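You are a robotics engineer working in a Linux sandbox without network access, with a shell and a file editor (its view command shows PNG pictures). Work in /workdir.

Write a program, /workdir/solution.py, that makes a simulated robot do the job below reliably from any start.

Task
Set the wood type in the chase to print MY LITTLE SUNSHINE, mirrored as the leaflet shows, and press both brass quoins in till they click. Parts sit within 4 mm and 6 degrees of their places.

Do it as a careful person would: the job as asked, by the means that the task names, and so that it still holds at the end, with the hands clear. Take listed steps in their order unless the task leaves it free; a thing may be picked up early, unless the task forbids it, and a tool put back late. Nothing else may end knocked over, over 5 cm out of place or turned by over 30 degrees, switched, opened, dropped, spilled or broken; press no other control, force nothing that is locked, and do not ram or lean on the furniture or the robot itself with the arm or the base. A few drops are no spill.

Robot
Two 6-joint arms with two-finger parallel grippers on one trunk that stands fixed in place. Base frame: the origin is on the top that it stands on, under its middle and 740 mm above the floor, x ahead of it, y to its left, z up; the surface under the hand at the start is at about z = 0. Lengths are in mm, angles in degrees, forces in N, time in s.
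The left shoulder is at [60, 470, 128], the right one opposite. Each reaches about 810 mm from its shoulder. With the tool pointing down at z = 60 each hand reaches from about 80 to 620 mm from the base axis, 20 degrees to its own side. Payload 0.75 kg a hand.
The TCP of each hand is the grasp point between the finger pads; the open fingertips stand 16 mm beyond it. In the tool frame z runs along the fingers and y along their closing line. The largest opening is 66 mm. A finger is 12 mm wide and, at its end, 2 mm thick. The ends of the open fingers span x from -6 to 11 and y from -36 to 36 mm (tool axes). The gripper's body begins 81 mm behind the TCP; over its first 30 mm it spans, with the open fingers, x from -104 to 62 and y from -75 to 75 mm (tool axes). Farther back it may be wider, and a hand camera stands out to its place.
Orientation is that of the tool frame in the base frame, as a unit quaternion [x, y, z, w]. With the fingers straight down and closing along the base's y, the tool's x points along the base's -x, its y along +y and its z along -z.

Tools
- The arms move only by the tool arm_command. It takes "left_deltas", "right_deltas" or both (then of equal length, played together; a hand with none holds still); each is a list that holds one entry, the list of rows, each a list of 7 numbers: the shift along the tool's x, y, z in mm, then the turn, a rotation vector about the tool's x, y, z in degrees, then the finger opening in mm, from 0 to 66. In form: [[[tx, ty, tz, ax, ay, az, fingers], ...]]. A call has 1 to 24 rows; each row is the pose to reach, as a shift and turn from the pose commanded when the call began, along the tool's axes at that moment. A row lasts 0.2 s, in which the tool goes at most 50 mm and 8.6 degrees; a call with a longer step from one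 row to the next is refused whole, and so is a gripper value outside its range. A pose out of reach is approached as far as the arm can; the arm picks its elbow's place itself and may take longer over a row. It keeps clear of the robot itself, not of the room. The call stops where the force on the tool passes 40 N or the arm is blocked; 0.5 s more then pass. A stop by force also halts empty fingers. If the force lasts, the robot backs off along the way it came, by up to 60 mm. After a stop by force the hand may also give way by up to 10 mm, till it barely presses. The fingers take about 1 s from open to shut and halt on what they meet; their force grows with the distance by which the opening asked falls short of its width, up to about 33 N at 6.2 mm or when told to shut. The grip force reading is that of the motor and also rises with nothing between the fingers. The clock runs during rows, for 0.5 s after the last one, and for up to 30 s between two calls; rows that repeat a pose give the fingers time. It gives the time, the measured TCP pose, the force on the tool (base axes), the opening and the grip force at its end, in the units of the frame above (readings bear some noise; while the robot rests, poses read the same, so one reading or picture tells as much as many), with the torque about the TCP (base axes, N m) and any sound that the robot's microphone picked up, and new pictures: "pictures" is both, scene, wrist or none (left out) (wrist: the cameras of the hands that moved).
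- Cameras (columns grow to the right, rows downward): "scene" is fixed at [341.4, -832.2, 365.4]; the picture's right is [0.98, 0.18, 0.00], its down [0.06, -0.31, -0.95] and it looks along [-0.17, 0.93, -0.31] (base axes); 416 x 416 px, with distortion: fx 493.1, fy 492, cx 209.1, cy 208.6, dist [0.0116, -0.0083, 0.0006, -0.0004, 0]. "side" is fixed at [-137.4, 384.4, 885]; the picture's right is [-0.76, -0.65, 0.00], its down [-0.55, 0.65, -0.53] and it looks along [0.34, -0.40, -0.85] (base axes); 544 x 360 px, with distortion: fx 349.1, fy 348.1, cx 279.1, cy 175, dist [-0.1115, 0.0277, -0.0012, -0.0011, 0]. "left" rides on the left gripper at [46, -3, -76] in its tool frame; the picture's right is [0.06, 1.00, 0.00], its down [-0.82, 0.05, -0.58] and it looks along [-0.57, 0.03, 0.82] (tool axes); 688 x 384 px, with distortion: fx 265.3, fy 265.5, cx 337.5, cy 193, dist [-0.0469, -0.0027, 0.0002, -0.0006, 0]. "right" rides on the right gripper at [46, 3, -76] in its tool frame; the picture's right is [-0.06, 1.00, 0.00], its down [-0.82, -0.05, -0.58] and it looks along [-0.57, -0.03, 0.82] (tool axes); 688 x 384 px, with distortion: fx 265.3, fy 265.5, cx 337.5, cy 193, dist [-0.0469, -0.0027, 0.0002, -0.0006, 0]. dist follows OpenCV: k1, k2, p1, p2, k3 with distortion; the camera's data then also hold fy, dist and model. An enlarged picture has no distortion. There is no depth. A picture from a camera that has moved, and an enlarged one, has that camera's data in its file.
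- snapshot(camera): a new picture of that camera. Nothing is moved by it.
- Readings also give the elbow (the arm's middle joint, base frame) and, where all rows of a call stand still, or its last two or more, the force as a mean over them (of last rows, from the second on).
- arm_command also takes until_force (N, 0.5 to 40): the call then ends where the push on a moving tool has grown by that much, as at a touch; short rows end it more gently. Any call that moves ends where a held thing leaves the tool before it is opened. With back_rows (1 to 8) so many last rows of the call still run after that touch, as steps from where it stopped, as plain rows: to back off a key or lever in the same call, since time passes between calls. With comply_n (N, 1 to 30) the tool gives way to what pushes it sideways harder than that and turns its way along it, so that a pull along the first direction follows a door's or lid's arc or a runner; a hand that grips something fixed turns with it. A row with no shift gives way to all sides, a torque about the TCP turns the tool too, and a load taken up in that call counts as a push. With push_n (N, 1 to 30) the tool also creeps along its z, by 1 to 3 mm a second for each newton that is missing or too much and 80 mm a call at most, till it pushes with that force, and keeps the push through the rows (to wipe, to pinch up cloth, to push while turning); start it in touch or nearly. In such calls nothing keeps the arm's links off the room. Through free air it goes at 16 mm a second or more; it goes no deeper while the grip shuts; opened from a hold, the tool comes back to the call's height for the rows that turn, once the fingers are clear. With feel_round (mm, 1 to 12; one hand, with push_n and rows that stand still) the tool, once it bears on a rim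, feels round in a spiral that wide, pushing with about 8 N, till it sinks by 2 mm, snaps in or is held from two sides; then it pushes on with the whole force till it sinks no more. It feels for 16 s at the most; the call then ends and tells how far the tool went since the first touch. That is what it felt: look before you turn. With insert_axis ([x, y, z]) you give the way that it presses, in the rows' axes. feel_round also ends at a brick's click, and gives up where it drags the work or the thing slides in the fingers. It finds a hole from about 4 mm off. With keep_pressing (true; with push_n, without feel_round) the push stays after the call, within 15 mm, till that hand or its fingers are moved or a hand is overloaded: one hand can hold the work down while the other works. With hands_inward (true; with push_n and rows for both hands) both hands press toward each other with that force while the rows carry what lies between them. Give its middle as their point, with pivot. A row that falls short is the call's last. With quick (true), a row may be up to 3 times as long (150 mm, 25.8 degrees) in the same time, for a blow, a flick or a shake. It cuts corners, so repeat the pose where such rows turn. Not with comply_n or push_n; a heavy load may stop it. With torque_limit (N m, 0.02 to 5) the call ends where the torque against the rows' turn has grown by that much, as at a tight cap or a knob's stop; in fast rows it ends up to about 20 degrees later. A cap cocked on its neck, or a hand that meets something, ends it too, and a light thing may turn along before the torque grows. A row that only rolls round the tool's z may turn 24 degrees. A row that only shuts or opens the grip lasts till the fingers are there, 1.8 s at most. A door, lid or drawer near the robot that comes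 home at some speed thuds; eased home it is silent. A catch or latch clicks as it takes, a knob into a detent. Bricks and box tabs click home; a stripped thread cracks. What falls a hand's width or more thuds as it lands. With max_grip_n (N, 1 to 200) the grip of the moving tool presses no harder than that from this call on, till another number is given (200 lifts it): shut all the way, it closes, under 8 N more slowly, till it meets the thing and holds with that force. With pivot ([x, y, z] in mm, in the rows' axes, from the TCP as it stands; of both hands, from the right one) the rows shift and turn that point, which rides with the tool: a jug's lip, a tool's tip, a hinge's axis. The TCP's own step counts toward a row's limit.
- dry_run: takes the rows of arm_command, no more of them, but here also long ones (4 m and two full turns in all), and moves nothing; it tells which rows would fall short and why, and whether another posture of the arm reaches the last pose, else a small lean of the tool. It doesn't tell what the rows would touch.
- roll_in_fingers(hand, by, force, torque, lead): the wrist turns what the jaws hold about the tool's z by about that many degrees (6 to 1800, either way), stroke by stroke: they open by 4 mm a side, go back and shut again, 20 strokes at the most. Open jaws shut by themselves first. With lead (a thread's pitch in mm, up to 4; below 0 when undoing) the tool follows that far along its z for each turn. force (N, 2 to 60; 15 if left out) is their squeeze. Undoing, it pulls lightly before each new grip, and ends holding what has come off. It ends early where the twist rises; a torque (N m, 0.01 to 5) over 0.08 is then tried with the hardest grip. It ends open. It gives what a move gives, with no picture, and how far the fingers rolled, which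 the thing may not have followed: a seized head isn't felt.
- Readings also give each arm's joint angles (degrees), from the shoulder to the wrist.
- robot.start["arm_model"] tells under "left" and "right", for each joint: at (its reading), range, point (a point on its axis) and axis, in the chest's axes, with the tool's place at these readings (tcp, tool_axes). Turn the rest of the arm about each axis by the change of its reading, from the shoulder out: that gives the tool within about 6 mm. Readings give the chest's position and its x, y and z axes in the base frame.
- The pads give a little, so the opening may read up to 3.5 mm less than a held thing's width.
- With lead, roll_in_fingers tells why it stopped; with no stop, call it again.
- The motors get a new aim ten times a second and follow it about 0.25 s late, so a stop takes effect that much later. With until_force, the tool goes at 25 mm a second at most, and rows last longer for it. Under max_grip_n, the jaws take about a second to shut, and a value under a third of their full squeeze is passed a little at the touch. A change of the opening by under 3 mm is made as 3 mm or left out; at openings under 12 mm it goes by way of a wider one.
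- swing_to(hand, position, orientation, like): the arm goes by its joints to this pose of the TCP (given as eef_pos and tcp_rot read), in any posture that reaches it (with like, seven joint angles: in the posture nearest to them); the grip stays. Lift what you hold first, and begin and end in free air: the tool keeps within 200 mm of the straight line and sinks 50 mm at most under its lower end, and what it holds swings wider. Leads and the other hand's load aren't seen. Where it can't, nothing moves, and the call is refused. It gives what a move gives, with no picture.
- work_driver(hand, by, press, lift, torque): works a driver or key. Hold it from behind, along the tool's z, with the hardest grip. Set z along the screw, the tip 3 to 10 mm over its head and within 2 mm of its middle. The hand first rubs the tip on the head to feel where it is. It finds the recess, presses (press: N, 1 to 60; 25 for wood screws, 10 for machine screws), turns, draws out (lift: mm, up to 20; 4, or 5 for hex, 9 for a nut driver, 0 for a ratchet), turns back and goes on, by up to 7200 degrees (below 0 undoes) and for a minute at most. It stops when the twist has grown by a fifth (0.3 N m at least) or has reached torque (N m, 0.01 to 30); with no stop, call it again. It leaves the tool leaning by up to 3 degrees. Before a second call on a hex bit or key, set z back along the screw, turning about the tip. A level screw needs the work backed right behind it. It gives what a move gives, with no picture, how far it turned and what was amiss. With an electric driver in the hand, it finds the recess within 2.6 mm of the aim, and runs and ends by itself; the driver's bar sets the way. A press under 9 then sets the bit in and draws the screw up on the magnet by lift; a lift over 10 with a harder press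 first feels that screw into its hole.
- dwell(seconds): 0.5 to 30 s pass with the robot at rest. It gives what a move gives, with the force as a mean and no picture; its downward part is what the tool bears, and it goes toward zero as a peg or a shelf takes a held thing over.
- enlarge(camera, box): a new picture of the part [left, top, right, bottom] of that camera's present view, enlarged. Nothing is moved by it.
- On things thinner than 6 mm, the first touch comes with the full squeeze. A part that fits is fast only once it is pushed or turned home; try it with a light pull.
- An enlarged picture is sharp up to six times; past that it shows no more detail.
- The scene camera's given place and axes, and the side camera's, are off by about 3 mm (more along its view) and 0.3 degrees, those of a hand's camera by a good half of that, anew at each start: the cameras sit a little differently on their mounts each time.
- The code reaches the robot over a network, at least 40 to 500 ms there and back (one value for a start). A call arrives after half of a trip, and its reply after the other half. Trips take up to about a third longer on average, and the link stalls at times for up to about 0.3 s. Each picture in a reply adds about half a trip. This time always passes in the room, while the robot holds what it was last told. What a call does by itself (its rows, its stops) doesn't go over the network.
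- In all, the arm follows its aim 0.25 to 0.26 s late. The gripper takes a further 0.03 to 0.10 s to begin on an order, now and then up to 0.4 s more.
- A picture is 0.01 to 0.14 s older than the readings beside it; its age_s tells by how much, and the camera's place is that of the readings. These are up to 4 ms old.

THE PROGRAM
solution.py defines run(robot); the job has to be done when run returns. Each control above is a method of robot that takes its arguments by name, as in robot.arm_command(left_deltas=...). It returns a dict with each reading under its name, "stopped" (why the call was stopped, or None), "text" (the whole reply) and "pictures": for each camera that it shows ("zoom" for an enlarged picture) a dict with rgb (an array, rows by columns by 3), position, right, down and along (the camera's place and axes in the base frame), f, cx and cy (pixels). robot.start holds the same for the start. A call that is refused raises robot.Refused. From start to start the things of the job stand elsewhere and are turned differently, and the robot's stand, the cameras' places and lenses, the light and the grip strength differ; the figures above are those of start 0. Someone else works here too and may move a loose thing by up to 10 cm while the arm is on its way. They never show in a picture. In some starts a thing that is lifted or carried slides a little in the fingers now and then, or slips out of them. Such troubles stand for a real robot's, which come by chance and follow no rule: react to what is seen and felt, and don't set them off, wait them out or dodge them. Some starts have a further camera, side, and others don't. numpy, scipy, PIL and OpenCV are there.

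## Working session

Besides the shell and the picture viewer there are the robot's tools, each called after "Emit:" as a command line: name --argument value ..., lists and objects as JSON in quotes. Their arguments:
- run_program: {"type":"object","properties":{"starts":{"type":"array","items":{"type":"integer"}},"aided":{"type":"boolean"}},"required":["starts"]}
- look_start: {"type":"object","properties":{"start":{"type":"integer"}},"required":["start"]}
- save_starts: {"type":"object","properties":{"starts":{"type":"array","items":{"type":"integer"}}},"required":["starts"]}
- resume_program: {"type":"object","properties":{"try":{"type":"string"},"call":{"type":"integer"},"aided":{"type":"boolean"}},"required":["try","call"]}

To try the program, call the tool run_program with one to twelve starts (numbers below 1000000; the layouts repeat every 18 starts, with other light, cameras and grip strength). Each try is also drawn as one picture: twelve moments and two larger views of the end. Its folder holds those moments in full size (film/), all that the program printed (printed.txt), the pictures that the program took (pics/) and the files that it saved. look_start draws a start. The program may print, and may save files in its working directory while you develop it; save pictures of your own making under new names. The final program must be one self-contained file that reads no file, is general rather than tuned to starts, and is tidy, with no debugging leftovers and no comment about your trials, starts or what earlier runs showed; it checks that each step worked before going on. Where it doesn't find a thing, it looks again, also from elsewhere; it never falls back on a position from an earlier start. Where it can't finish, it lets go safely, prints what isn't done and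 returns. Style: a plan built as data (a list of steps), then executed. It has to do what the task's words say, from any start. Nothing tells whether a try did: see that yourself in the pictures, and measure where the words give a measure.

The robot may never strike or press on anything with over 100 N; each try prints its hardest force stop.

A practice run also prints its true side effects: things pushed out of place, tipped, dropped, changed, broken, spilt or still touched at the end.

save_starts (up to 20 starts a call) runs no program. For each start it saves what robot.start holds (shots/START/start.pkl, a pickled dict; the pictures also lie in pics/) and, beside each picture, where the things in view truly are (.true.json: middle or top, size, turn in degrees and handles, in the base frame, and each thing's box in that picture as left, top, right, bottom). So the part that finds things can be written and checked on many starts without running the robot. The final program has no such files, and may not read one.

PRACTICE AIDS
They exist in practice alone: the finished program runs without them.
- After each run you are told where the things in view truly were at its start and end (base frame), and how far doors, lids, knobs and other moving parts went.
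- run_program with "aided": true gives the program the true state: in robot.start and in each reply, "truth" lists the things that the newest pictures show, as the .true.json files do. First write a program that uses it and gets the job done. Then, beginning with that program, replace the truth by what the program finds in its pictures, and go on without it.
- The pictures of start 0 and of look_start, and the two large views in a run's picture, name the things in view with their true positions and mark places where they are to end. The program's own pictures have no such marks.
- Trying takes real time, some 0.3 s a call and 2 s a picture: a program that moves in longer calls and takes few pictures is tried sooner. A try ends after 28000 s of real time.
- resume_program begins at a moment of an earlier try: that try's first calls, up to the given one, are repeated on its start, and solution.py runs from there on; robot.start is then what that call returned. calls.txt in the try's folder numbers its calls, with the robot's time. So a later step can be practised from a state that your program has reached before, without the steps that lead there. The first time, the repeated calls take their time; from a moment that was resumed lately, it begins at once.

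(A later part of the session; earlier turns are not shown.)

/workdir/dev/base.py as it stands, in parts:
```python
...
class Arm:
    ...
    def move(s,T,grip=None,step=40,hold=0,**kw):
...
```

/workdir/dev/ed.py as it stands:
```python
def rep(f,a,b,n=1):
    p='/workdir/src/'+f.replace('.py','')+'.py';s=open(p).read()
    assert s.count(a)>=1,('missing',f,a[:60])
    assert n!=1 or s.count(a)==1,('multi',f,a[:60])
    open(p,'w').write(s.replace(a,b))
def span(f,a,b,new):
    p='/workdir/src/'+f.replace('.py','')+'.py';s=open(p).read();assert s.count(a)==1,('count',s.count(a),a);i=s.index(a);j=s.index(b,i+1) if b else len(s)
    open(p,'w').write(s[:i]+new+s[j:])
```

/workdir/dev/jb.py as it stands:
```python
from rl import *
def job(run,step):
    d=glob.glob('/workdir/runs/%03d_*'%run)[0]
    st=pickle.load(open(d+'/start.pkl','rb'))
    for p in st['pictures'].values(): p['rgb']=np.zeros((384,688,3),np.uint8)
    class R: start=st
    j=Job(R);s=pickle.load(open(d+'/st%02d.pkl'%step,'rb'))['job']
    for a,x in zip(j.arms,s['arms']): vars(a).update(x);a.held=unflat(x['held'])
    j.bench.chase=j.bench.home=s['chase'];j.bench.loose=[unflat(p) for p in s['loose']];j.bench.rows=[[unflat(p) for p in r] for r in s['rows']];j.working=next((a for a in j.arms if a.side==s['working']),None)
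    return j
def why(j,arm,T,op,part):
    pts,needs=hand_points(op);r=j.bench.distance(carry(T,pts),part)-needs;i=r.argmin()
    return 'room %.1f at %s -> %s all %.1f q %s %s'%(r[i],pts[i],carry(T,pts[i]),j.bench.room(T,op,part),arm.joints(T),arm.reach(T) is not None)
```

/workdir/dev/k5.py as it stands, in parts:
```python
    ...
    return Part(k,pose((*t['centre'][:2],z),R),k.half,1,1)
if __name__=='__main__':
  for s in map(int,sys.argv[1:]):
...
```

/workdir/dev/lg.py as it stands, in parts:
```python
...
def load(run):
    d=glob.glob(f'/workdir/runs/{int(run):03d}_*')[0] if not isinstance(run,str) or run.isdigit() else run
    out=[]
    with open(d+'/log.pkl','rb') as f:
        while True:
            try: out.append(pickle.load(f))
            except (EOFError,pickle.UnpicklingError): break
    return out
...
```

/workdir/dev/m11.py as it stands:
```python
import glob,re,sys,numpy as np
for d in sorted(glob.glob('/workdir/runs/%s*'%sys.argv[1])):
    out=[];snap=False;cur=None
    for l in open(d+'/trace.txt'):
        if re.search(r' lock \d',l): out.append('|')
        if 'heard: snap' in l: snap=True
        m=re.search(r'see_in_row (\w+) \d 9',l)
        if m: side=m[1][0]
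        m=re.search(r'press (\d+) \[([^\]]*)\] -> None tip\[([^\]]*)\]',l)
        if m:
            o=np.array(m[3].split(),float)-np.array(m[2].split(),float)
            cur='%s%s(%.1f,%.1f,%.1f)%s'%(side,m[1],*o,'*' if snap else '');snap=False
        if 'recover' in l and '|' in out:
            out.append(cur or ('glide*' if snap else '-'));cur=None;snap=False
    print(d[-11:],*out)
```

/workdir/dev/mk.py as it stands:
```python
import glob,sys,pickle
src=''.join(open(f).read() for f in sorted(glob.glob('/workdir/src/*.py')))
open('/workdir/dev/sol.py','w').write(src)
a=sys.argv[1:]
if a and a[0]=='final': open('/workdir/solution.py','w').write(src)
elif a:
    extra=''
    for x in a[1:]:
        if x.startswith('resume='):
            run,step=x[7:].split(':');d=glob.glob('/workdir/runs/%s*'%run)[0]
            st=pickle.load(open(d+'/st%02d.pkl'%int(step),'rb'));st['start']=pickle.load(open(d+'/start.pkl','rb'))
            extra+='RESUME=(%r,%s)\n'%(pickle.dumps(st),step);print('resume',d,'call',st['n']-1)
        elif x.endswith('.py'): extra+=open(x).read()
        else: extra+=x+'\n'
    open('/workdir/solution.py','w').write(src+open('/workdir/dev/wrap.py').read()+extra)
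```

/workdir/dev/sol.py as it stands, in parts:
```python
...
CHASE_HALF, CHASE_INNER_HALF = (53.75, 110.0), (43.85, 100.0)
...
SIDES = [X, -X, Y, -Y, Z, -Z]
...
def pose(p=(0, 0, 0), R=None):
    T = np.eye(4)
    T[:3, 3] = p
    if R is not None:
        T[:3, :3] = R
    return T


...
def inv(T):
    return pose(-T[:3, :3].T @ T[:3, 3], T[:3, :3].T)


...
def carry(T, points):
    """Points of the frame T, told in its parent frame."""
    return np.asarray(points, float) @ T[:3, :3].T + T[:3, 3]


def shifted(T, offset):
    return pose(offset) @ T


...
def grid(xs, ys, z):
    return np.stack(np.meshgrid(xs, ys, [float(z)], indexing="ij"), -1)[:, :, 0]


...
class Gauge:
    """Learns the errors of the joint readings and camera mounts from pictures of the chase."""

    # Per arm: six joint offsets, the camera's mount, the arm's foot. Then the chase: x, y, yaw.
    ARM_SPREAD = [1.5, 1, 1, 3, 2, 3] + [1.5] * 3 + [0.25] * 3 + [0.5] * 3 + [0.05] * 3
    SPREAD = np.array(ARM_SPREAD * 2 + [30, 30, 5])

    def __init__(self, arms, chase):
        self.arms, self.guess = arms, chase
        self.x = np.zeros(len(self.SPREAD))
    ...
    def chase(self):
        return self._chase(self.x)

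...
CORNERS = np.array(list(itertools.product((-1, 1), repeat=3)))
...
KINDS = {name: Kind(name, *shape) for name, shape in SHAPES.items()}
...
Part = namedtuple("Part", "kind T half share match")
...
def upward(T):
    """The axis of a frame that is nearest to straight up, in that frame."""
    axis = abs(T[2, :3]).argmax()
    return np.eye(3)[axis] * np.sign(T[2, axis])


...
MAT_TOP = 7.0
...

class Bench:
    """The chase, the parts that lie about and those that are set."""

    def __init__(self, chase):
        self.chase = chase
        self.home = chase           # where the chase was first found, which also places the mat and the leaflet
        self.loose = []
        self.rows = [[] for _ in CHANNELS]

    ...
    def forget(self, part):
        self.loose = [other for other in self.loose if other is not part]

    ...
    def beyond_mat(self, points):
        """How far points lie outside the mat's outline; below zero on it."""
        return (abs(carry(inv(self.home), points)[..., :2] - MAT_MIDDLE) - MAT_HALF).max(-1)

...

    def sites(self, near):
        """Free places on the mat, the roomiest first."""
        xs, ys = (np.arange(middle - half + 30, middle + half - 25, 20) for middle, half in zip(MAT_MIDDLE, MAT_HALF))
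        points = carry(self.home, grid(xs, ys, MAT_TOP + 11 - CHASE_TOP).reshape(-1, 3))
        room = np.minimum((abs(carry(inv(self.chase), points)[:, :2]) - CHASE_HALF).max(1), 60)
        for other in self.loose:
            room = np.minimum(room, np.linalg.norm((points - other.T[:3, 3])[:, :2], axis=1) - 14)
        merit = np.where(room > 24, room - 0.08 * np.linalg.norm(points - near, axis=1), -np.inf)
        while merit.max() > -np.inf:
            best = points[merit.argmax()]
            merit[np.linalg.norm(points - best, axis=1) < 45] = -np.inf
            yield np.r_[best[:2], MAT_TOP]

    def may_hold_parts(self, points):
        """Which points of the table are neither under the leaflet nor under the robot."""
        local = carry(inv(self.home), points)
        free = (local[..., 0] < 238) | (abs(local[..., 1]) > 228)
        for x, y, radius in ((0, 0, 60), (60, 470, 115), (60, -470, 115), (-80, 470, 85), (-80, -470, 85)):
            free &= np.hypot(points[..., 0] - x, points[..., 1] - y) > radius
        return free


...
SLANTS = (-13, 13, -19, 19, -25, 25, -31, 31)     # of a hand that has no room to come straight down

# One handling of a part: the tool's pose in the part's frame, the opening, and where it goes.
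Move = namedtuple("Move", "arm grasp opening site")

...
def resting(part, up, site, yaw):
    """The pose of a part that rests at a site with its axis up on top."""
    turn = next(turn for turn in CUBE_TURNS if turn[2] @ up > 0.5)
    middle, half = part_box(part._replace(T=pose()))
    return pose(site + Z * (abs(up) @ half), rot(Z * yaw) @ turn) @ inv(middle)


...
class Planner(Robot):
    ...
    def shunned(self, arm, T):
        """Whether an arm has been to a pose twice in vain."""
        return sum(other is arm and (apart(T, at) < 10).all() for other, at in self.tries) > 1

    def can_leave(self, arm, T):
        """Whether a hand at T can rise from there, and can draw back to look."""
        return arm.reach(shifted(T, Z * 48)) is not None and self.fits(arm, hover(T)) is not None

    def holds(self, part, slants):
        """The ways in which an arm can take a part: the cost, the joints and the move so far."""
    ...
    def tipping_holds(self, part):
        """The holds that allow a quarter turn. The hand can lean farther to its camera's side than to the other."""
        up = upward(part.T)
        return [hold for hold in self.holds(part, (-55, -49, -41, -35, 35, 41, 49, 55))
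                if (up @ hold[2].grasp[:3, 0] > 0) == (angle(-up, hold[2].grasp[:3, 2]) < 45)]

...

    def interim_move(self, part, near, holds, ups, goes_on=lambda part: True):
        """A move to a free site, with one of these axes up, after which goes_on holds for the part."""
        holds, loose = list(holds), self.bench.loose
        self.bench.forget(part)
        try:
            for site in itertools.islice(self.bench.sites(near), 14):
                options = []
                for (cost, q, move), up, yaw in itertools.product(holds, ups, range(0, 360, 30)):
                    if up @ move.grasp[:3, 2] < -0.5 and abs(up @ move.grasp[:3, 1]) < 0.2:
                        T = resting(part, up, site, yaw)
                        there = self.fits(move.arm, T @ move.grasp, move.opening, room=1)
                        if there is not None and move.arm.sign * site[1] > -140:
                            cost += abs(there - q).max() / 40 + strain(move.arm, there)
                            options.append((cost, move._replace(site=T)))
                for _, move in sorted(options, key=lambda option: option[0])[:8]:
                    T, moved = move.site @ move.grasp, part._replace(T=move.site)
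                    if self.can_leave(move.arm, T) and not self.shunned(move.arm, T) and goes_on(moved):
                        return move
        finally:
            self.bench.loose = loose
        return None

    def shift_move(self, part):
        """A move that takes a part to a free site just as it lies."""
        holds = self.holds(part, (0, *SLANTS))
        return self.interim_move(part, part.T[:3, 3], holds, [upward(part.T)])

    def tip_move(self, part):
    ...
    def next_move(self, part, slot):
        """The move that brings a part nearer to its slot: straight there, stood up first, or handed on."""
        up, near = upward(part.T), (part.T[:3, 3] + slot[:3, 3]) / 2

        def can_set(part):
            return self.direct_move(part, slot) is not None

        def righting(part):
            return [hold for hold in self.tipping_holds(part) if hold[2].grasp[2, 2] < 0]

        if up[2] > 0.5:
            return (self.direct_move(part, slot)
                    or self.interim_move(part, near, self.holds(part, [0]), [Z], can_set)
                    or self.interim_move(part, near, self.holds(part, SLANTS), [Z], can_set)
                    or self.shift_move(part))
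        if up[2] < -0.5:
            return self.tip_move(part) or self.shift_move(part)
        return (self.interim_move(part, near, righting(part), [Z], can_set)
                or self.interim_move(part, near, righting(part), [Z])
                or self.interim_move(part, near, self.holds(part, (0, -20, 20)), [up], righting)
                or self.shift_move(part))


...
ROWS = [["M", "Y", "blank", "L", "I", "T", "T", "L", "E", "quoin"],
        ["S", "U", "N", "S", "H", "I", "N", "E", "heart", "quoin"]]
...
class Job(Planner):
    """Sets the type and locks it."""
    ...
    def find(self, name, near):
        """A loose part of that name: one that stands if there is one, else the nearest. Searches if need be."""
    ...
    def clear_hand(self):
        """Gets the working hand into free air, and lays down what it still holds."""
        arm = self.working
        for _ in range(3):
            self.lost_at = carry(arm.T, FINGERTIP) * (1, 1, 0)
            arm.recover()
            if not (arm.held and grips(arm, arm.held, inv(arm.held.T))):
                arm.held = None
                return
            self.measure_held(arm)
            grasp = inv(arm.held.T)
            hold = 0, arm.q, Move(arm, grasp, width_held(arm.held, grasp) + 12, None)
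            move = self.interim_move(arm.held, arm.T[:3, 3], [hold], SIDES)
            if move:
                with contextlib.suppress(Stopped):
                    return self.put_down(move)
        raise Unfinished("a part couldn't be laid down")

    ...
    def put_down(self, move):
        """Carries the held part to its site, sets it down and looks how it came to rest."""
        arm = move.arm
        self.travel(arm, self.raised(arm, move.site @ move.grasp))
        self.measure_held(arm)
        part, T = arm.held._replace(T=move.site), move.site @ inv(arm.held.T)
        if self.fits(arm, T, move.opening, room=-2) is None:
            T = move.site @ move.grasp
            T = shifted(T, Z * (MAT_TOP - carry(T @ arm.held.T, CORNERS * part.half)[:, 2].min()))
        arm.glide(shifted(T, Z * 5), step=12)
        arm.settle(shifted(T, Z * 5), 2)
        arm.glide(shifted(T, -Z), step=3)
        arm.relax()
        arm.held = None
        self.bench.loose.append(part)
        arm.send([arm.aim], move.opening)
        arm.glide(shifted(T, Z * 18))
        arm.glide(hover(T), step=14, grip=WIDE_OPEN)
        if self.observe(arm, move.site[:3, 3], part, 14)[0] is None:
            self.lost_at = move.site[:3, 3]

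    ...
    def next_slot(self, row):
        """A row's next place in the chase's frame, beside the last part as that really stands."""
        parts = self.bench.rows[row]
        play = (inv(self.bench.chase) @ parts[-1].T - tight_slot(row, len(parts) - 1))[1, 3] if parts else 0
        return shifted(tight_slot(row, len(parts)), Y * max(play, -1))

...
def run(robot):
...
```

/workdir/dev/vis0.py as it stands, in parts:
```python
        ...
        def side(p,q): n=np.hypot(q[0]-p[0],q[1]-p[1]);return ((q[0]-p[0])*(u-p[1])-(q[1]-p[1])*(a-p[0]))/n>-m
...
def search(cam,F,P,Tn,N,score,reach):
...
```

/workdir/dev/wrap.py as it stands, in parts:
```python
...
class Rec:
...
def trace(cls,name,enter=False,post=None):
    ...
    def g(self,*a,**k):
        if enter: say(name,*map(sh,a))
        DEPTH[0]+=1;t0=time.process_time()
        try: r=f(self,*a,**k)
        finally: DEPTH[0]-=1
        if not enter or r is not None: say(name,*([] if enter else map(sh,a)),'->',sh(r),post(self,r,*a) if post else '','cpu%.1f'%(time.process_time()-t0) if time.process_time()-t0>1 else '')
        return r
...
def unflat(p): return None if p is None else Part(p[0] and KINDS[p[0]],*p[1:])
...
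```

```bash
cd /workdir/dev; cat > e9.py <<'E'
from ed import *
span('f_bench','    def sites(self, near):','    def may_hold_parts(',
'''    def free_places(self):
        """Free points on the mat and on the table before it, with their room and how far each is from both shoulders."""
        points = carry(self.home, grid(np.arange(-198, 197, 20), np.arange(-305, 310, 20), 0).reshape(-1, 3))
        beyond = self.beyond_mat(points)
        points[:, 2] = MAT_TOP * (beyond < 0)
        room = np.minimum((abs(carry(inv(self.chase), points)[:, :2]) - CHASE_HALF).max(1), 60)
        for other in self.loose:
            room = np.minimum(room, np.linalg.norm((points - other.T[:3, 3])[:, :2], axis=1) - 14)
        free = (room > 24) & ((beyond < -24) | (beyond > 24) & (points[:, 0] > 130))
        return points[free], room[free], np.hypot(points[free, 0] - 60, abs(points[free, 1]) + 470)

    def sites(self, near):
        """Free places on the mat, the roomiest first."""
        points, room, _ = self.free_places()
        merit = room - 0.08 * np.linalg.norm(points - near, axis=1)
        yield from best_apart(points, merit, points[:, 2] > 0, 14, 45)

    def handover_sites(self, near):
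        """The same, and then the places that both arms reach best: on the mat, else on the table."""
        yield from self.sites(near)
        points, room, stretch = self.free_places()
        yield from best_apart(points, 0.3 * room - stretch, points[:, 2] > 0, 8, 15)
        yield from best_apart(points, room - 0.3 * stretch, points[:, 2] == 0, 4, 45)

''')
rep('f_bench','''class Bench:''','''def best_apart(points, merit, allowed, count, spacing):
    """Up to count of the allowed points, the best first, that keep a spacing."""
    for _ in range(count):
        if allowed.any():
            best = points[np.where(allowed, merit, -np.inf).argmax()]
            allowed = allowed & (np.linalg.norm(points - best, axis=1) >= spacing)
            yield best


class Bench:''')
rep('h_job','def interim_move(self, part, near, holds,','def interim_move(self, part, sites, holds,')
rep('h_job','"""A move to a free site, with one','"""A move to one of the sites, with one')
rep('h_job','for site in itertools.islice(self.bench.sites(near), 14):','for site in sites:')
rep('h_job','self.interim_move(part, part.T[:3, 3], ','self.interim_move(part, self.bench.sites(part.T[:3, 3]), ',2)
rep('h_job','''        up, near = upward(part.T), (part.T[:3, 3] + slot[:3, 3]) / 2
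''','''        up, near = upward(part.T), (part.T[:3, 3] + slot[:3, 3]) / 2
        sites, handover_sites = self.bench.sites, self.bench.handover_sites
''')
rep('h_job','self.interim_move(part, near, self.holds(part, [0])','self.interim_move(part, handover_sites(near), self.holds(part, [0])')
rep('h_job','self.interim_move(part, near, self.holds(part, SLANTS)','self.interim_move(part, handover_sites(near), self.holds(part, SLANTS)')
rep('h_job','self.interim_move(part, near, ','self.interim_move(part, sites(near), ',3)
rep('i_job','self.interim_move(arm.held, arm.T[:3, 3], [hold], SIDES)','self.interim_move(arm.held, self.bench.sites(arm.T[:3, 3]), [hold], SIDES)')
rep('i_job','''            T = move.site @ move.grasp
            T = shifted(T, Z * (MAT_TOP - carry(T @ arm.held.T, CORNERS * part.half)[:, 2].min()))
''','''            T, corners = move.site @ move.grasp, CORNERS * part.half
            T = shifted(T, Z * (carry(move.site, corners)[:, 2].min() - carry(T @ arm.held.T, corners)[:, 2].min()))
''')
E
python e9.py; python mk.py; awk 'length>120' sol.py; cat > k6.py <<'E'
from jb import *
import jb
def job2(pre,step):
    d=glob.glob('/workdir/runs/%s*'%pre)[0]
    st=pickle.load(open(d+'/start.pkl','rb'))
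    for p in st['pictures'].values(): p['rgb']=np.zeros((384,688,3),np.uint8)
    class R: start=st
    j=Job(R);s=pickle.load(open(d+'/st%02d.pkl'%step,'rb'))['job']
    for a,x in zip(j.arms,s['arms']): vars(a).update(x);a.held=unflat(x['held'])
    j.bench.chase=j.bench.home=s['chase'];j.bench.loose=[unflat(p) for p in s['loose']];j.bench.rows=[[unflat(p) for p in r] for r in s['rows']];j.working=next((a for a in j.arms if a.side==s['working']),None)
    return j
if __name__=='__main__':
    j=job2('028_start166',15);print(j.bench.chase[:3,3],[(p.kind and p.kind.name,p.T[:2,3].round()) for p in j.bench.loose])
    slot=j.bench.chase@j.next_slot(1);part=j.find('H',slot[:3,3])
    print(np.array(list(j.bench.handover_sites((part.T[:3,3]+slot[:3,3])/2))).round().T)
    t=time.time();m=j.next_move(part,slot);print(m.arm.side,m.site[:3,3],m.grasp[:3,2],time.time()-t)
E
python k6.py
```

```text
        """Free points on the mat and on the table before it, with their room and how far each is from both shoulders."""
[302.8 -48.6  18. ] [('A', array([372., 167.])), ('heart', array([277., 111.])), ('H', array([237., 261.])), ('I', array([281., 283.])), ('N', array([ 301., -374.])), ('R', array([433., 221.])), ('O', array([434., 111.])), ('quoin', array([461., -60.])), ('E', array([  61., -141.])), ('quoin', array([483.,  45.]))]
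[[ 264.  364.  484.  425.  324.  344.  425.  485.  266.  425.  326.  386.  485.  266.  385.  385.  405.  244.  405.  425.  385.  405.  145.  185.  184.  145.]
 [ 186.  247.  167.    7.  207.  107. -133. -133. -234. -193. -233. -233. -193. -294.    7.  -13.    7.   86.  -13.    7.   27.   27.    6.  -34.   46.  -74.]
 [   7.    7.    7.    7.    7.    7.    7.    7.    7.    7.    7.    7.    7.    7.    7.    7.    7.    7.    7.    7.    7.    7.    0.    0.    0.    0.]]
left [384.6   6.8  17.8] [ 0.  0. -1.] 2.6432623863220215
```

```bash
cd /workdir/dev; sed -i 's/"""Free points on the mat and on the table before it, with their room and how far each is from both shoulders."""/"""Free points on the mat and the table before it, their room, and their distance to the farther shoulder."""/' ../src/f_bench.py; python mk.py; awk 'length>120' sol.py; cat > k7.py <<'E'
from k6 import *
import sys
runs=[d.split('/')[-1] for d in sorted(glob.glob('/workdir/runs/02[3-8]_*'))]
far=[r for r in runs if int(r.split('start')[1])%18 in(2,4)]
for seed in range(int(sys.argv[1]),int(sys.argv[2])):
    rng=np.random.default_rng(seed);run=rng.choice(far if seed%3==0 else runs);j=job2(run,2);b=j.bench
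    ps=[p for p in b.loose if p.kind];kinds=[p.kind for p in ps];mirror=rng.random()<.4
    stand=[i for i,p in enumerate(ps) if p.T[2,2]>.97 and b.beyond_mat(p.T[:3,3])<-10]
    rest=[i for i in range(len(ps)) if i not in stand]
    order=np.arange(len(ps));order[stand]=rng.permutation(stand);order[rest]=rng.permutation(rest)
    if mirror: b.chase=b.home=pose(b.chase[:3,3]*(1,-1,1))
    b.chase=shifted(b.chase,np.r_[rng.normal(0,2,2),0]);new=[]
    for i,p in enumerate(ps):
        k=kinds[order[i]];xy=p.T[:2,3]*(1,-1 if mirror else 1);level=MAT_TOP*(b.beyond_mat(np.r_[xy,0])<0)
        q=Part(k,pose(),k.half,1,1);up=Z if i in stand else SIDES[rng.integers(6)]
        new.append(q._replace(T=resting(q,up,np.r_[xy,level],rng.uniform(0,360))))
    b.loose=new;out=[];t0=time.time();nm=0
    for row,name in [(r,n) for r,ns in enumerate(ROWS) for n in ns]:
        slot=b.chase@j.next_slot(row);ps=[p for p in b.loose if p.kind.name==name];j.tries=[]
        if ps:
            part=min(ps,key=lambda p:np.linalg.norm(p.T[:3,3]-slot[:3,3])-500*p.T[2,2]);p0=part.T[:3,3];u0=upward(part.T);seq=''
            for i in range(8):
                m=j.next_move(part,slot)
                if m is None: out.append('%s!NONE%s up%s %s'%(name,part.T[:2,3].round(),upward(part.T),seq));break
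                nm+=1;b.forget(part);j.working=m.arm
                if m.site is None: break
                j.tries.append((m.arm,m.site@m.grasp));seq+=m.arm.side[0]+('f' if upward(m.site)@upward(part.T)<.5 else 's')+('T' if m.site[2,3]<13 and b.beyond_mat(m.site[:3,3])>0 else '')
                part=part._replace(T=m.site);b.loose.append(part)
            else: out.append('%s!LOOP%s up%s %s'%(name,p0[:2].round(),u0,seq))
            if 'T' in seq or 4<=i<7: out.append(name+':'+seq)
            b.forget(part)
        b.rows[row].append(Part(KINDS[name],slot,KINDS[name].half,1,1))
    print(seed,run[4:],'M' if mirror else '',b.chase[:2,3].round(),nm,' '.join(out),'%.0fs'%(time.time()-t0),flush=True)
E
(OMP_NUM_THREADS=1 timeout 1700 python k7.py 0 45 > k7a.txt 2>&1 &) ; OMP_NUM_THREADS=1 timeout 1700 python k7.py 45 90 > k7b.txt 2>&1; echo done
```

```text
Still running in the background as job /tmp/bash_jobs.1000/8b2eb6059731 (pid 10041).
```

```bash
cd /workdir/dev; sleep 100; cat k7a.txt k7b.txt | wc -l; cat k7a.txt k7b.txt | grep -E "[!:]|Error" | cut -c1-230
```

```text
90
11 start42  [251.  -2.] 30 Y:lsT 11s
14 start42 M [249.   1.] 34 quoin:rsrfrsrf 19s
27 start56 M [300.  47.] 38 quoin:rsrfrslf 14s
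66 start166  [305. -49.] 38 E:lslflslf 26s
```

```bash
cd /workdir; f=runs/028_start103/trace.txt; for n in $(grep -n " clear_hand" $f | cut -d: -f1); do sed -n "$((n-16)),$((n+8))p" $f | grep -vE "glide|settle|TEXT" | cut -c1-200; echo; done; python dev/m11.py 028;  for r in runs/028_*; do echo -n "$r "; grep -E "=== step|end wall" $r/trace.txt | awk '{if ($2-t>140) printf "%s(%d) ", n,$2-t; t=$2; n=$5":"$7}'; echo; done
```

```text
 463  813.9    let_go left 34.00000888769518
 466  817.8    check_set left 1 <U [120.9 -77.3  19.1] tilt1 yaw0 h s0.93 m0.82>
 467  817.8     see_in_row left 1 1 -> <U [120.6 -76.9  20.9] tilt0 yaw-1 h s0.83 m0.98>  
 467  817.8  === step 13 set N in row 2 wall 1062
 467  817.8  set_part 1 2
 467  817.8   next_move <N [  42.6 -119.1   14.8] tilt22 yaw147 h s0.97 m0.99> T[120.5 -60.3  20.8] -> <right ax[-1. -0. -0.] z[ 0.   0.2 -1. ] o29 site[  86.6 -183.9   17.8]>  
 467  817.8   pick <N [  42.6 -119.1   14.8] tilt22 yaw147 h s0.97 m0.99> <right ax[-1. -0. -0.] z[ 0.   0.2 -1. ] o29 site[  86.6 -183.9   17.8]>
 471  830.1    observe right [  42.6 -119.1   14.8] <N [  42.6 -119.1   14.8] tilt22 yaw147 h s0.97 m0.99> -> (<N [  41.6 -118.3   14.7] tilt26 yaw-33 h s0.97 m0.95> V)  cpu1.4
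 476  839.1   pick -> True  cpu1.6
 476  839.1   put_down <right ax[-1. -0. -0.] z[ 0.   0.2 -1. ] o29 site[  86.6 -183.9   17.8]>
 476  839.1   clear_hand
 476  839.1    recover
 479  843.9    measure_held right -> None <N [ 3.3 -0.7 16.6] tilt166 yaw180 h s0.98 m0.84> rot[-0.  14.1 -0.1] 
 479  843.9    put_down <right ax[-1.  0. -0.] z[ 0.   0.2 -1. ] o29 site[  86.6 -183.9   17.7]>
 481  847.7     measure_held right -> None <N [ 3.2 -0.7 16.7] tilt166 yaw180 h s0.88 m0.88> rot[-0.1 14.  -0. ] 

 721 1214.1    measure_held left -> None <quoin [ 4.8  0.2 18.6] tilt90 yaw-179 h s0.87 m0.00> rot[0.3 1.6 0.5] 
 729 1223.8    observe left [266.4  76.3  15. ] <quoin [266.4  76.3  15. ] tilt90 yaw-30 h s0.87 m0.00> 14 -> (<quoin [266.9  76.8  15. ] tilt90 yaw-29 h s0.94 m0.00> V)  
 729 1223.8   next_move <quoin [266.9  76.8  15. ] tilt90 yaw-29 h s0.94 m0.00> T[168.4  46.9  20. ] -> <left ax[-0. -1. -0.] z[-0.8  0.  -0.7] o34 site[266.4  76.3  17. ]>  
 729 1223.8   pick <quoin [266.9  76.8  15. ] tilt90 yaw-29 h s0.94 m0.00> <left ax[-0. -1. -0.] z[-0.8  0.  -0.7] o34 site[266.4  76.3  17. ]>
 731 1229.2    observe left [266.9  76.8  15. ] <quoin [266.9  76.8  15. ] tilt90 yaw-29 h s0.94 m0.00> -> (<quoin [266.9  76.7  14.6] tilt90 yaw-30 h s0.81 m0.00> V)  
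 738 1240.5     STOP stopped in row 4 (left hand): the held thing left the tool; the commanded pose is now the measured one
 738 1240.5   clear_hand
 738 1240.5    recover
 740 1243.4   next_move <quoin [311.2   5.9  15.2] tilt90 yaw131 h s0.94 m0.93> T[168.4  46.9  20. ] -> <left ax[-0. -1. -0.] z[-0.8  0.  -0.6] o34 site[306.4  76.3  17. ]>  
 740 1243.4   pick <quoin [311.2   5.9  15.2] tilt90 yaw131 h s0.94 m0.93> <left ax[-0. -1. -0.] z[-0.8  0.  -0.6] o34 site[306.4  76.3  17. ]>
 743 1253.5    observe left [311.2   5.9  15.2] <quoin [311.2   5.9  15.2] tilt90 yaw131 h s0.94 m0.93> -> (<quoin [310.6   4.8  14.5] tilt90 yaw131 h s0.98 m0.00> V)  

28_start103 | l17(0.2,0.8,-3.3)* | l12(0.2,0.9,-2.4)*
28_start125 | l17(0.2,-0.1,-2.1)* | l27(0.4,-1.3,-1.4) l17(-0.2,-1.0,-1.9)*
28_start144 | l27(-0.2,-0.9,-1.3) glide* | l12(-0.9,0.3,-0.8)*
28_start166
28_start195 | l17(0.2,-0.2,-1.7)* | l17(0.4,0.1,-1.7)*
028_start81 | l27(0.6,-1.5,-1.7) glide* | l27(0.3,-1.1,-1.2)
028_start84 | r12(2.7,3.8,-1.6)* | r17(0.6,-0.8,-2.3)*
028_start91 | l22(0.3,1.0,-2.7)* | l17(-0.2,0.8,-1.7)*
runs/028_start103 22:the(301) 
runs/028_start125 
runs/028_start144 
runs/028_start166 15:H(698) 
runs/028_start195 
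runs/028_start81 1:the(150) 
runs/028_start84 
runs/028_start91 8:T(380) 
```

```bash
cd /workdir/dev; cat > m12.py <<'E'
import glob,re,sys,numpy as np,collections
C=collections.defaultdict(list)
for d in sorted(glob.glob('/workdir/runs/%s*'%sys.argv[1])):
    on=False;snap=False;cur=None;seen=None
    for l in open(d+'/trace.txt'):
        if re.search(r' lock \d',l): on=True
        if 'proofread' in l: on=False
        if not on: continue
        if 'heard: snap' in l: snap=True
        m=re.search(r'see_in_row (\w+) \d 9 -> (?:<quoin \[([^\]]*)\])?',l)
        if m: side=m[1][0];seen=m[2] and np.array(m[2].split(),float)
        m=re.search(r'settle T\[([^\]]*)\].*off\[([^\]]*)\]',l)
        if m: T=np.array(m[1].split(),float);st=True
        m=re.search(r'glide T.*off\[([^\]]*)\] F\[([^\]]*)\]',l)
        if m and 'st' in dir() and st: g=np.array(m[1].split(),float);F=np.array(m[2].split(),float);st=False
        m=re.search(r'press (\d+) \[([^\]]*)\] -> None tip\[([^\]]*)\]',l)
        if m: cur=m[1];tg=np.array(m[2].split(),float)
        if 'recover' in l:
            if cur: C[side,'cam-y' if T[1]>tg[1] else 'cam+y'].append('%s:%s%s(z%.1f)'%(d.split('start')[1],cur,'*' if snap else 'FAIL',g[2]))
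            cur=None;snap=False
for k,v in C.items(): print(k,len(v),*v)
E
python m12.py '02[3-8]'
```

```text
('r', 'cam-y') 10 37:17*(z2.9) 37:12*(z1.8) 49:17*(z0.3) 49:12*(z1.3) 56:22*(z2.2) 56:17*(z1.6) 78:22*(z1.0) 78:22*(z0.5) 84:12*(z1.6) 84:17*(z0.6)
('l', 'cam-y') 24 41:17*(z1.0) 41:22*(z0.7) 42:12*(z0.8) 42:27FAIL(z2.1) 46:17*(z1.0) 46:12*(z1.7) 51:17*(z2.0) 51:27FAIL(z1.3) 53:12*(z1.3) 53:12*(z2.1) 54:12*(z2.2) 54:17*(z1.7) 62:17*(z1.1) 62:22*(z1.0) 65:12*(z1.8) 61:27FAIL(z1.3) 68:22*(z1.3) 68:17*(z1.5) 81:27FAIL(z2.0) 125:17*(z0.2) 144:12*(z1.9) 195:17*(z1.3) 195:17*(z1.3) 81:27FAIL(z1.6)
('l', 'cam+y') 23 49:27FAIL(z0.4) 63:22*(z1.8) 65:27FAIL(z1.6) 66:12*(z0.1) 66:12*(z1.8) 57:12*(z0.8) 57:12*(z0.8) 61:12*(z0.1) 61:17*(z1.1) 70:17*(z1.3) 70:17*(z2.0) 77:12*(z0.9) 77:17*(z1.3) 81:27FAIL(z0.3) 81:12*(z0.9) 103:17*(z-0.1) 103:12*(z0.3) 125:17*(z1.0) 125:27FAIL(z1.5) 144:27FAIL(z1.2) 81:27FAIL(z1.2) 91:22*(z0.5) 91:17*(z1.4)
('r', 'cam+y') 6 58:22*(z1.7) 58:17*(z1.3) 74:17*(z2.2) 74:22*(z1.8) 84:12*(z2.2) 84:17*(z0.7)
```

```bash
cd /workdir; awk '/=== step 8 /,/=== step 9 /' runs/028_start91/trace.txt | grep -E "survey|turn_puz|pick|identify ->|<T |clear_hand|_move" | grep -v "measure_held" | cut -c1-170 | head -24; sed -n '1,/=== step 2 /p' runs/028_start91/trace.txt | grep -E "observe.*\[ ?(1[5-7][0-9]\.[0-9 ] +-1[5-7][0-9]|3[4-6][0-9]\.[0-9 ] +[1-3][0-9])\." | cut -c1-200
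```

```text
 282  458.0   survey f None 0
 287  466.9    identify -> (None False)  
 304  494.1    identify -> (<None [  75.9 -213.8   17.8] tilt0 yaw-125 h[16.1 22.2 21.9] s0.94 m0.00> True)  cpu1.6
 363  600.4   turn_puzzles f 1
 363  600.4    tip_move <None [  77.4 -214.5   17.6] tilt0 yaw-124 h[16.2 22.4 21.3] s0.98 m0.00> -> <right ax[0. 1. 0.] z[ 0.8  0.  -0.6] o34 site[  90.  -186.2   15.1]>
 363  600.4    pick <None [  77.4 -214.5   17.6] tilt0 yaw-124 h[16.2 22.4 21.3] s0.98 m0.00> <right ax[0. 1. 0.] z[ 0.8  0.  -0.6] o34 site[  90.  -186.2   15.1]>
 370  612.6    pick -> True  
 381  629.1     observe right [  88.7 -184.3   15.4] <None [  88.7 -184.3   15.4] tilt90 yaw180 h[17.1 22.1 21.4] s1.00 m0.00> -> (<T [  88.6 -185.1   14.9] tilt90 yaw180
 381  629.1    identify -> (<T [  88.6 -185.1   14.9] tilt90 yaw180 h s0.96 m0.93> False)  
 381  629.1   next_move <T [  88.6 -185.1   14.9] tilt90 yaw180 h s0.96 m0.93> T[170.1  -0.3  20.8] -> <right ax[0. 0. 1.] z[-0.9 -0.3  0. ] o35 site[ 190.  -184.4   15. 
 381  629.1   pick <T [  88.6 -185.1   14.9] tilt90 yaw180 h s0.96 m0.93> <right ax[0. 0. 1.] z[-0.9 -0.3  0. ] o35 site[ 190.  -184.4   15. ]>
 383  634.9    observe right [  88.6 -185.1   14.9] <T [  88.6 -185.1   14.9] tilt90 yaw180 h s0.96 m0.93> -> (<T [  88.8 -184.4   15. ] tilt90 yaw-180 h s1.00 m0.00> V) 
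 390  644.9   pick -> True  
 399  654.6    observe right [ 190.  -184.4   15. ] <T [ 190.  -184.4   15. ] tilt90 yaw180 h s1.00 m0.00> 14 -> (<T [ 187.4 -186.4   15. ] tilt90 yaw180 h s1.00 m0.00> V
 399  654.6   next_move <T [ 187.4 -186.4   15. ] tilt90 yaw180 h s1.00 m0.00> T[170.1  -0.3  20.8] -> <right ax[0. 0. 1.] z[-0.9 -0.3  0. ] o35 site[ 170.  -184.6   15. 
 399  654.6   pick <T [ 187.4 -186.4   15. ] tilt90 yaw180 h s1.00 m0.00> <right ax[0. 0. 1.] z[-0.9 -0.3  0. ] o35 site[ 170.  -184.6   15. ]>
 401  657.6    observe right [ 187.4 -186.4   15. ] <T [ 187.4 -186.4   15. ] tilt90 yaw180 h s1.00 m0.00> -> (<T [ 187.  -186.5   14.9] tilt90 yaw180 h s1.00 m0.00> V)  
 407  666.6   pick -> True  
 417  677.2    observe right [ 170.  -184.6   15. ] <T [ 170.  -184.6   15. ] tilt90 yaw180 h s1.00 m0.00> 14 -> (<T [ 167.8 -187.2   14.9] tilt90 yaw179 h s1.00 m0.00> V
 417  677.2   next_move <T [ 167.8 -187.2   14.9] tilt90 yaw179 h s1.00 m0.00> T[170.1  -0.3  20.8] -> <right ax[0. 0. 1.] z[-0.9 -0.3  0. ] o35 site[ 170.  -184.6   15. 
 417  677.2   pick <T [ 167.8 -187.2   14.9] tilt90 yaw179 h s1.00 m0.00> <right ax[0. 0. 1.] z[-0.9 -0.3  0. ] o35 site[ 170.  -184.6   15. ]>
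 419  680.5    observe right [ 167.8 -187.2   14.9] <T [ 167.8 -187.2   14.9] tilt90 yaw179 h s1.00 m0.00> -> (<T [ 167.7 -187.2   14.9] tilt90 yaw180 h s1.00 m0.00> V)  
 427  691.1   pick -> True  
 436  700.4    observe right [ 170.  -184.6   15. ] <T [ 170.  -184.6   15. ] tilt90 yaw180 h s0.97 m0.00> 14 -> (<T [ 167.8 -186.5   14.9] tilt90 yaw179 h s1.00 m0.00> V
  64  113.2    observe left [365.5  19.   15. ] -> (<T [353.2  26.7  17.9] tilt0 yaw-130 h s0.88 m0.98> V)  
  76  124.3    observe right [ 160. -173.   15.] -> (<T [ 162.6 -164.    17.7] tilt0 yaw67 h s0.92 m0.98> V)  
```

```bash
cd /workdir; awk '/=== step 8 /,/=== step 9 /' runs/028_start91/trace.txt | grep -E "next_move" | cut -c1-200 | tail -n +4; cd dev; cat > k8.py <<'E'
from k6 import *
d=glob.glob('/workdir/runs/028_start91')[0];j=job2('028_start91',8)
for e in load(d):
    if e['name']=='view' and e['n']==419: s=e['kw']['job']
j.bench.loose=[unflat(p) for p in s['loose']];j.working=j.arms[0]
part=[p for p in j.bench.loose if p.kind and p.kind.name=='T'][0];print(part.T.round(2))
for dx in(0,2,-2):
  for dy in (0,2.6):
    p=part._replace(T=shifted(part.T,(dx,dy,0)));j.bench.loose=[q for q in j.bench.loose if not(q.kind and q.kind.name=='T')]+[p]
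    print(dx,dy,[(h[2].arm.side,h[2].grasp[:3,2].round(2).tolist()) for h in j.tipping_holds(p) if h[2].grasp[2,2]<0])
print([(p.kind and p.kind.name,p.T[:2,3].round().tolist()) for p in j.bench.loose])
E
python k8.py
```

```text
 436  700.4   next_move <T [ 167.8 -186.5   14.9] tilt90 yaw179 h s1.00 m0.00> T[170.1  -0.3  20.8] -> <right ax[0. 0. 1.] z[-1.  0.  0.] o35 site[ 170.  -184.6   15. ]>  
 455  725.0   next_move <T [ 167.3 -187.7   14.9] tilt90 yaw180 h s0.95 m0.00> T[170.1  -0.3  20.8] -> <right ax[0. 0. 1.] z[-1.  0.  0.] o35 site[ 170.  -184.6   15. ]>  
 472  745.8   next_move <T [ 168.3 -186.7   14.9] tilt90 yaw-180 h s0.97 m0.00> T[170.1  -0.3  20.8] -> <right ax[0. 0. 1.] z[-0.9  0.3  0. ] o35 site[ 170.  -184.6   15. ]>  
 489  767.8   next_move <T [ 168.7 -186.3   14.7] tilt90 yaw-180 h s1.00 m0.00> T[170.1  -0.3  20.8] -> <right ax[-0. -1. -0.] z[-0.8  0.  -0.6] o34 site[ 170.  -185.3   17.8]>  
 509  806.8   next_move <T [ 166.4 -187.1   17.5] tilt0 yaw-89 h s0.89 m0.97> T[170.1  -0.3  20.8] -> <right ax[-0. -1. -0.] z[ 0.  0. -1.] o34 siteNone>  
[[  -0.    -1.    -0.   167.8]
 [  -0.     0.    -1.  -187.2]
 [   1.    -0.    -0.    14.9]
 [   0.     0.     0.     1. ]]
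0 0 []
0 2.6 [('right', [-0.82, 0.0, -0.57])]
2 0 []
2 2.6 [('right', [-0.82, 0.0, -0.57])]
-2 0 []
-2 2.6 [('right', [-0.82, 0.0, -0.57])]
[('A', [214.0, 215.0]), ('quoin', [313.0, 191.0]), ('O', [275.0, 161.0]), ('U', [114.0, 264.0]), ('H', [277.0, 321.0]), ('I', [181.0, 268.0]), ('E', [259.0, 6.0]), ('S', [363.0, -147.0]), ('N', [65.0, -261.0]), ('E', [198.0, -291.0]), ('S', [244.0, -132.0]), ('N', [235.0, -355.0]), ('quoin', [342.0, -220.0]), ('heart', [28.0, 204.0]), ('L', [63.0, 286.0]), ('R', [276.0, 270.0]), (None, [523.0, -429.0]), ('T', [166.0, -185.0])]
```

```bash
cd /workdir/dev; cat > e10.py <<'E'
from ed import *
rep('h_job','''                    T, moved = move.site @ move.grasp, part._replace(T=move.site)
                    if self.can_leave(move.arm, T) and not self.shunned(move.arm, T) and goes_on(moved):
''','''                    T = move.site @ move.grasp
                    landings = (part._replace(T=shifted(move.site, error)) for error in PLACING_ERRORS)
                    if self.can_leave(move.arm, T) and not self.shunned(move.arm, T) and all(map(goes_on, landings)):
''')
rep('h_job','''
# One handling''','''PLACING_ERRORS = CORNERS[::2] * (3, 3, 0)

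# One handling''')
rep('h_job','''        """A move that takes a part to a free site just as it lies."""
        holds = self.holds(part, (0, *SLANTS))
        return self.interim_move(part, self.bench.sites(part.T[:3, 3]), holds, [upward(part.T)])
''','''        """A move that takes a part to another free site just as it lies."""
        here = part.T[:3, 3]
        sites = (site for site in self.bench.sites(here) if np.linalg.norm(site - here) > 30)
        return self.interim_move(part, sites, self.holds(part, (0, *SLANTS)), [upward(part.T)])
''')
E
python e10.py; python mk.py; awk 'length>120' sol.py; sed -i 's/part=part._replace(T=m.site);b.loose.append(part)/part=part._replace(T=shifted(m.site@pose(),np.r_[rng.normal(0,1.7,2),0]));b.loose.append(part)/' k7.py; (OMP_NUM_THREADS=1 timeout 1700 python k7.py 100 145 > k7a.txt 2>&1 &) ; OMP_NUM_THREADS=1 timeout 1700 python k7.py 145 190 > k7b.txt 2>&1; while pgrep -f k7.py >/dev/null; do sleep 5; done; echo done
```

```text
Still running in the background as job /tmp/bash_jobs.1000/4ab284388d3c (pid 10341).
```

```bash
cd /workdir/dev; cat /tmp/bash_jobs.1000/4ab284388d3c/stdout; cat k7a.txt k7b.txt | wc -l; cat k7a.txt k7b.txt | grep -E "[!:]|Error" | cut -c1-230
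```

```text
done
90
108 start56  [304. -48.] 37 Y:lsT blank:lsT I:lsT T:lsT S:lsT 53s
117 start56 M [304.  51.] 35 E:rsT quoin:rsrfrslf 26s
144 start58 M [301.  51.] 32 quoin:rfrsrfrs 15s
154 start56  [296. -55.] 40 M:rsrfrsrf 46s
159 start166  [306. -46.] 40 I:rsrfrsrf 50s
165 start74  [301. -53.] 36 quoin:lslflslf 39s
186 start56  [296. -53.] 41 quoin:lslflslf 32s
187 start70 M [253.   5.] 37 Y:lflslfls 20s
189 start58 M [302.  46.] 34 N:lslflslf 17s
```

```bash
cd /workdir; cat > dev/x_table.py <<'E'
_hs=Bench.handover_sites
Bench.handover_sites=lambda self,near:(s for s in _hs(self,near) if s[2]==0)
EDIT=lambda p:p[:17]+p[-1:]
E
python dev/mk.py dev resume=028_start166:15 dev/x_table.py; head -3 runs/028_start166/calls.txt; sed -n '526,531p' runs/028_start166/calls.txt | cut -c1-100
```

```text
resume /workdir/runs/028_start166 call 528
1 1.6 s swing_to
2 3.9 s swing_to
3 6.0 s swing_to
526 981.9 s arm_command
527 984.1 s arm_command
528 984.5 s enlarge
529 1001.1 s arm_command
530 1003.7 s arm_command
531 1004.0 s enlarge
```

Emit:
resume_program --try "028_start166" --call 528

```text
start 166: the program ran to its end; ended at 1110 s after 66 calls; force stops 0; side effects: none; picture: runs/029_start166/film.png
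truly, at the start (base frame, mm): letter m type block middle [299.0, -260.0, 19.0], turned 39.0 degrees; letter y type block middle [354.0, -203.0, 19.0], turned -131.0 degrees; blank spacing block middle [262.0, -316.0, 17.0], turned 97.0 degrees; letter l type block middle [356.0, 261.0, 19.0], turned -93.0 degrees; letter i type block middle [279.0, 281.0, 19.0], turned 83.0 degrees; letter t type block middle [394.0, -296.0, 19.0], turned 98.0 degrees; letter t type block middle [495.0, -25.0, 19.0], turned 10.0 degrees; letter l type block middle [190.0, 224.0, 7.0], turned 37.0 degrees; letter e type block middle [487.0, -104.0, 19.0], turned -85.0 degrees; letter s type block middle [474.0, -259.0, 19.0], turned -160.0 degrees; letter u type block middle [304.0, 177.0, 19.0], turned -170.0 degrees; letter n type block middle [381.0, -336.0, 19.0], turned -118.0 degrees; letter s type block middle [464.0, -171.0, 19.0], turned 105.0 degrees; letter h type block middle [235.0, 260.0, 19.0], turned 53.0 degrees; letter i type block middle [418.0, 66.0, 19.0], turned 110.0 degrees; letter n type block middle [297.0, -377.0, 19.0], turned -109.0 degrees
truly, at the end (base frame, mm): letter m type block middle [324.0, -141.0, 22.0], turned -90.0 degrees; letter y type block middle [324.0, -123.0, 22.0], turned -90.0 degrees; blank spacing block middle [324.0, -107.0, 20.0], turned 90.0 degrees; letter l type block middle [324.0, -93.0, 22.0], turned -90.0 degrees; letter i type block middle [276.0, -64.0, 22.0], turned -90.0 degrees; letter t type block middle [324.0, -50.0, 22.0], turned -90.0 degrees; letter t type block middle [324.0, -66.0, 22.0], turned -90.0 degrees; letter l type block middle [324.0, -34.0, 22.0], turned -90.0 degrees; letter e type block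 middle [324.0, -20.0, 22.0], turned -90.0 degrees; letter s type block middle [276.0, -95.0, 22.0], turned -90.0 degrees; letter u type block middle [276.0, -128.0, 22.0], turned -90.0 degrees; letter n type block middle [276.0, -111.0, 22.0], turned 90.0 degrees; letter s type block middle [276.0, -143.0, 22.0], turned -90.0 degrees; letter h type block middle [276.0, -79.0, 22.0], turned -88.0 degrees; letter i type block middle [324.0, -80.0, 22.0], turned -90.0 degrees; letter n type block middle [297.0, -377.0, 19.0], turned -109.0 degrees
All steps are done.
```

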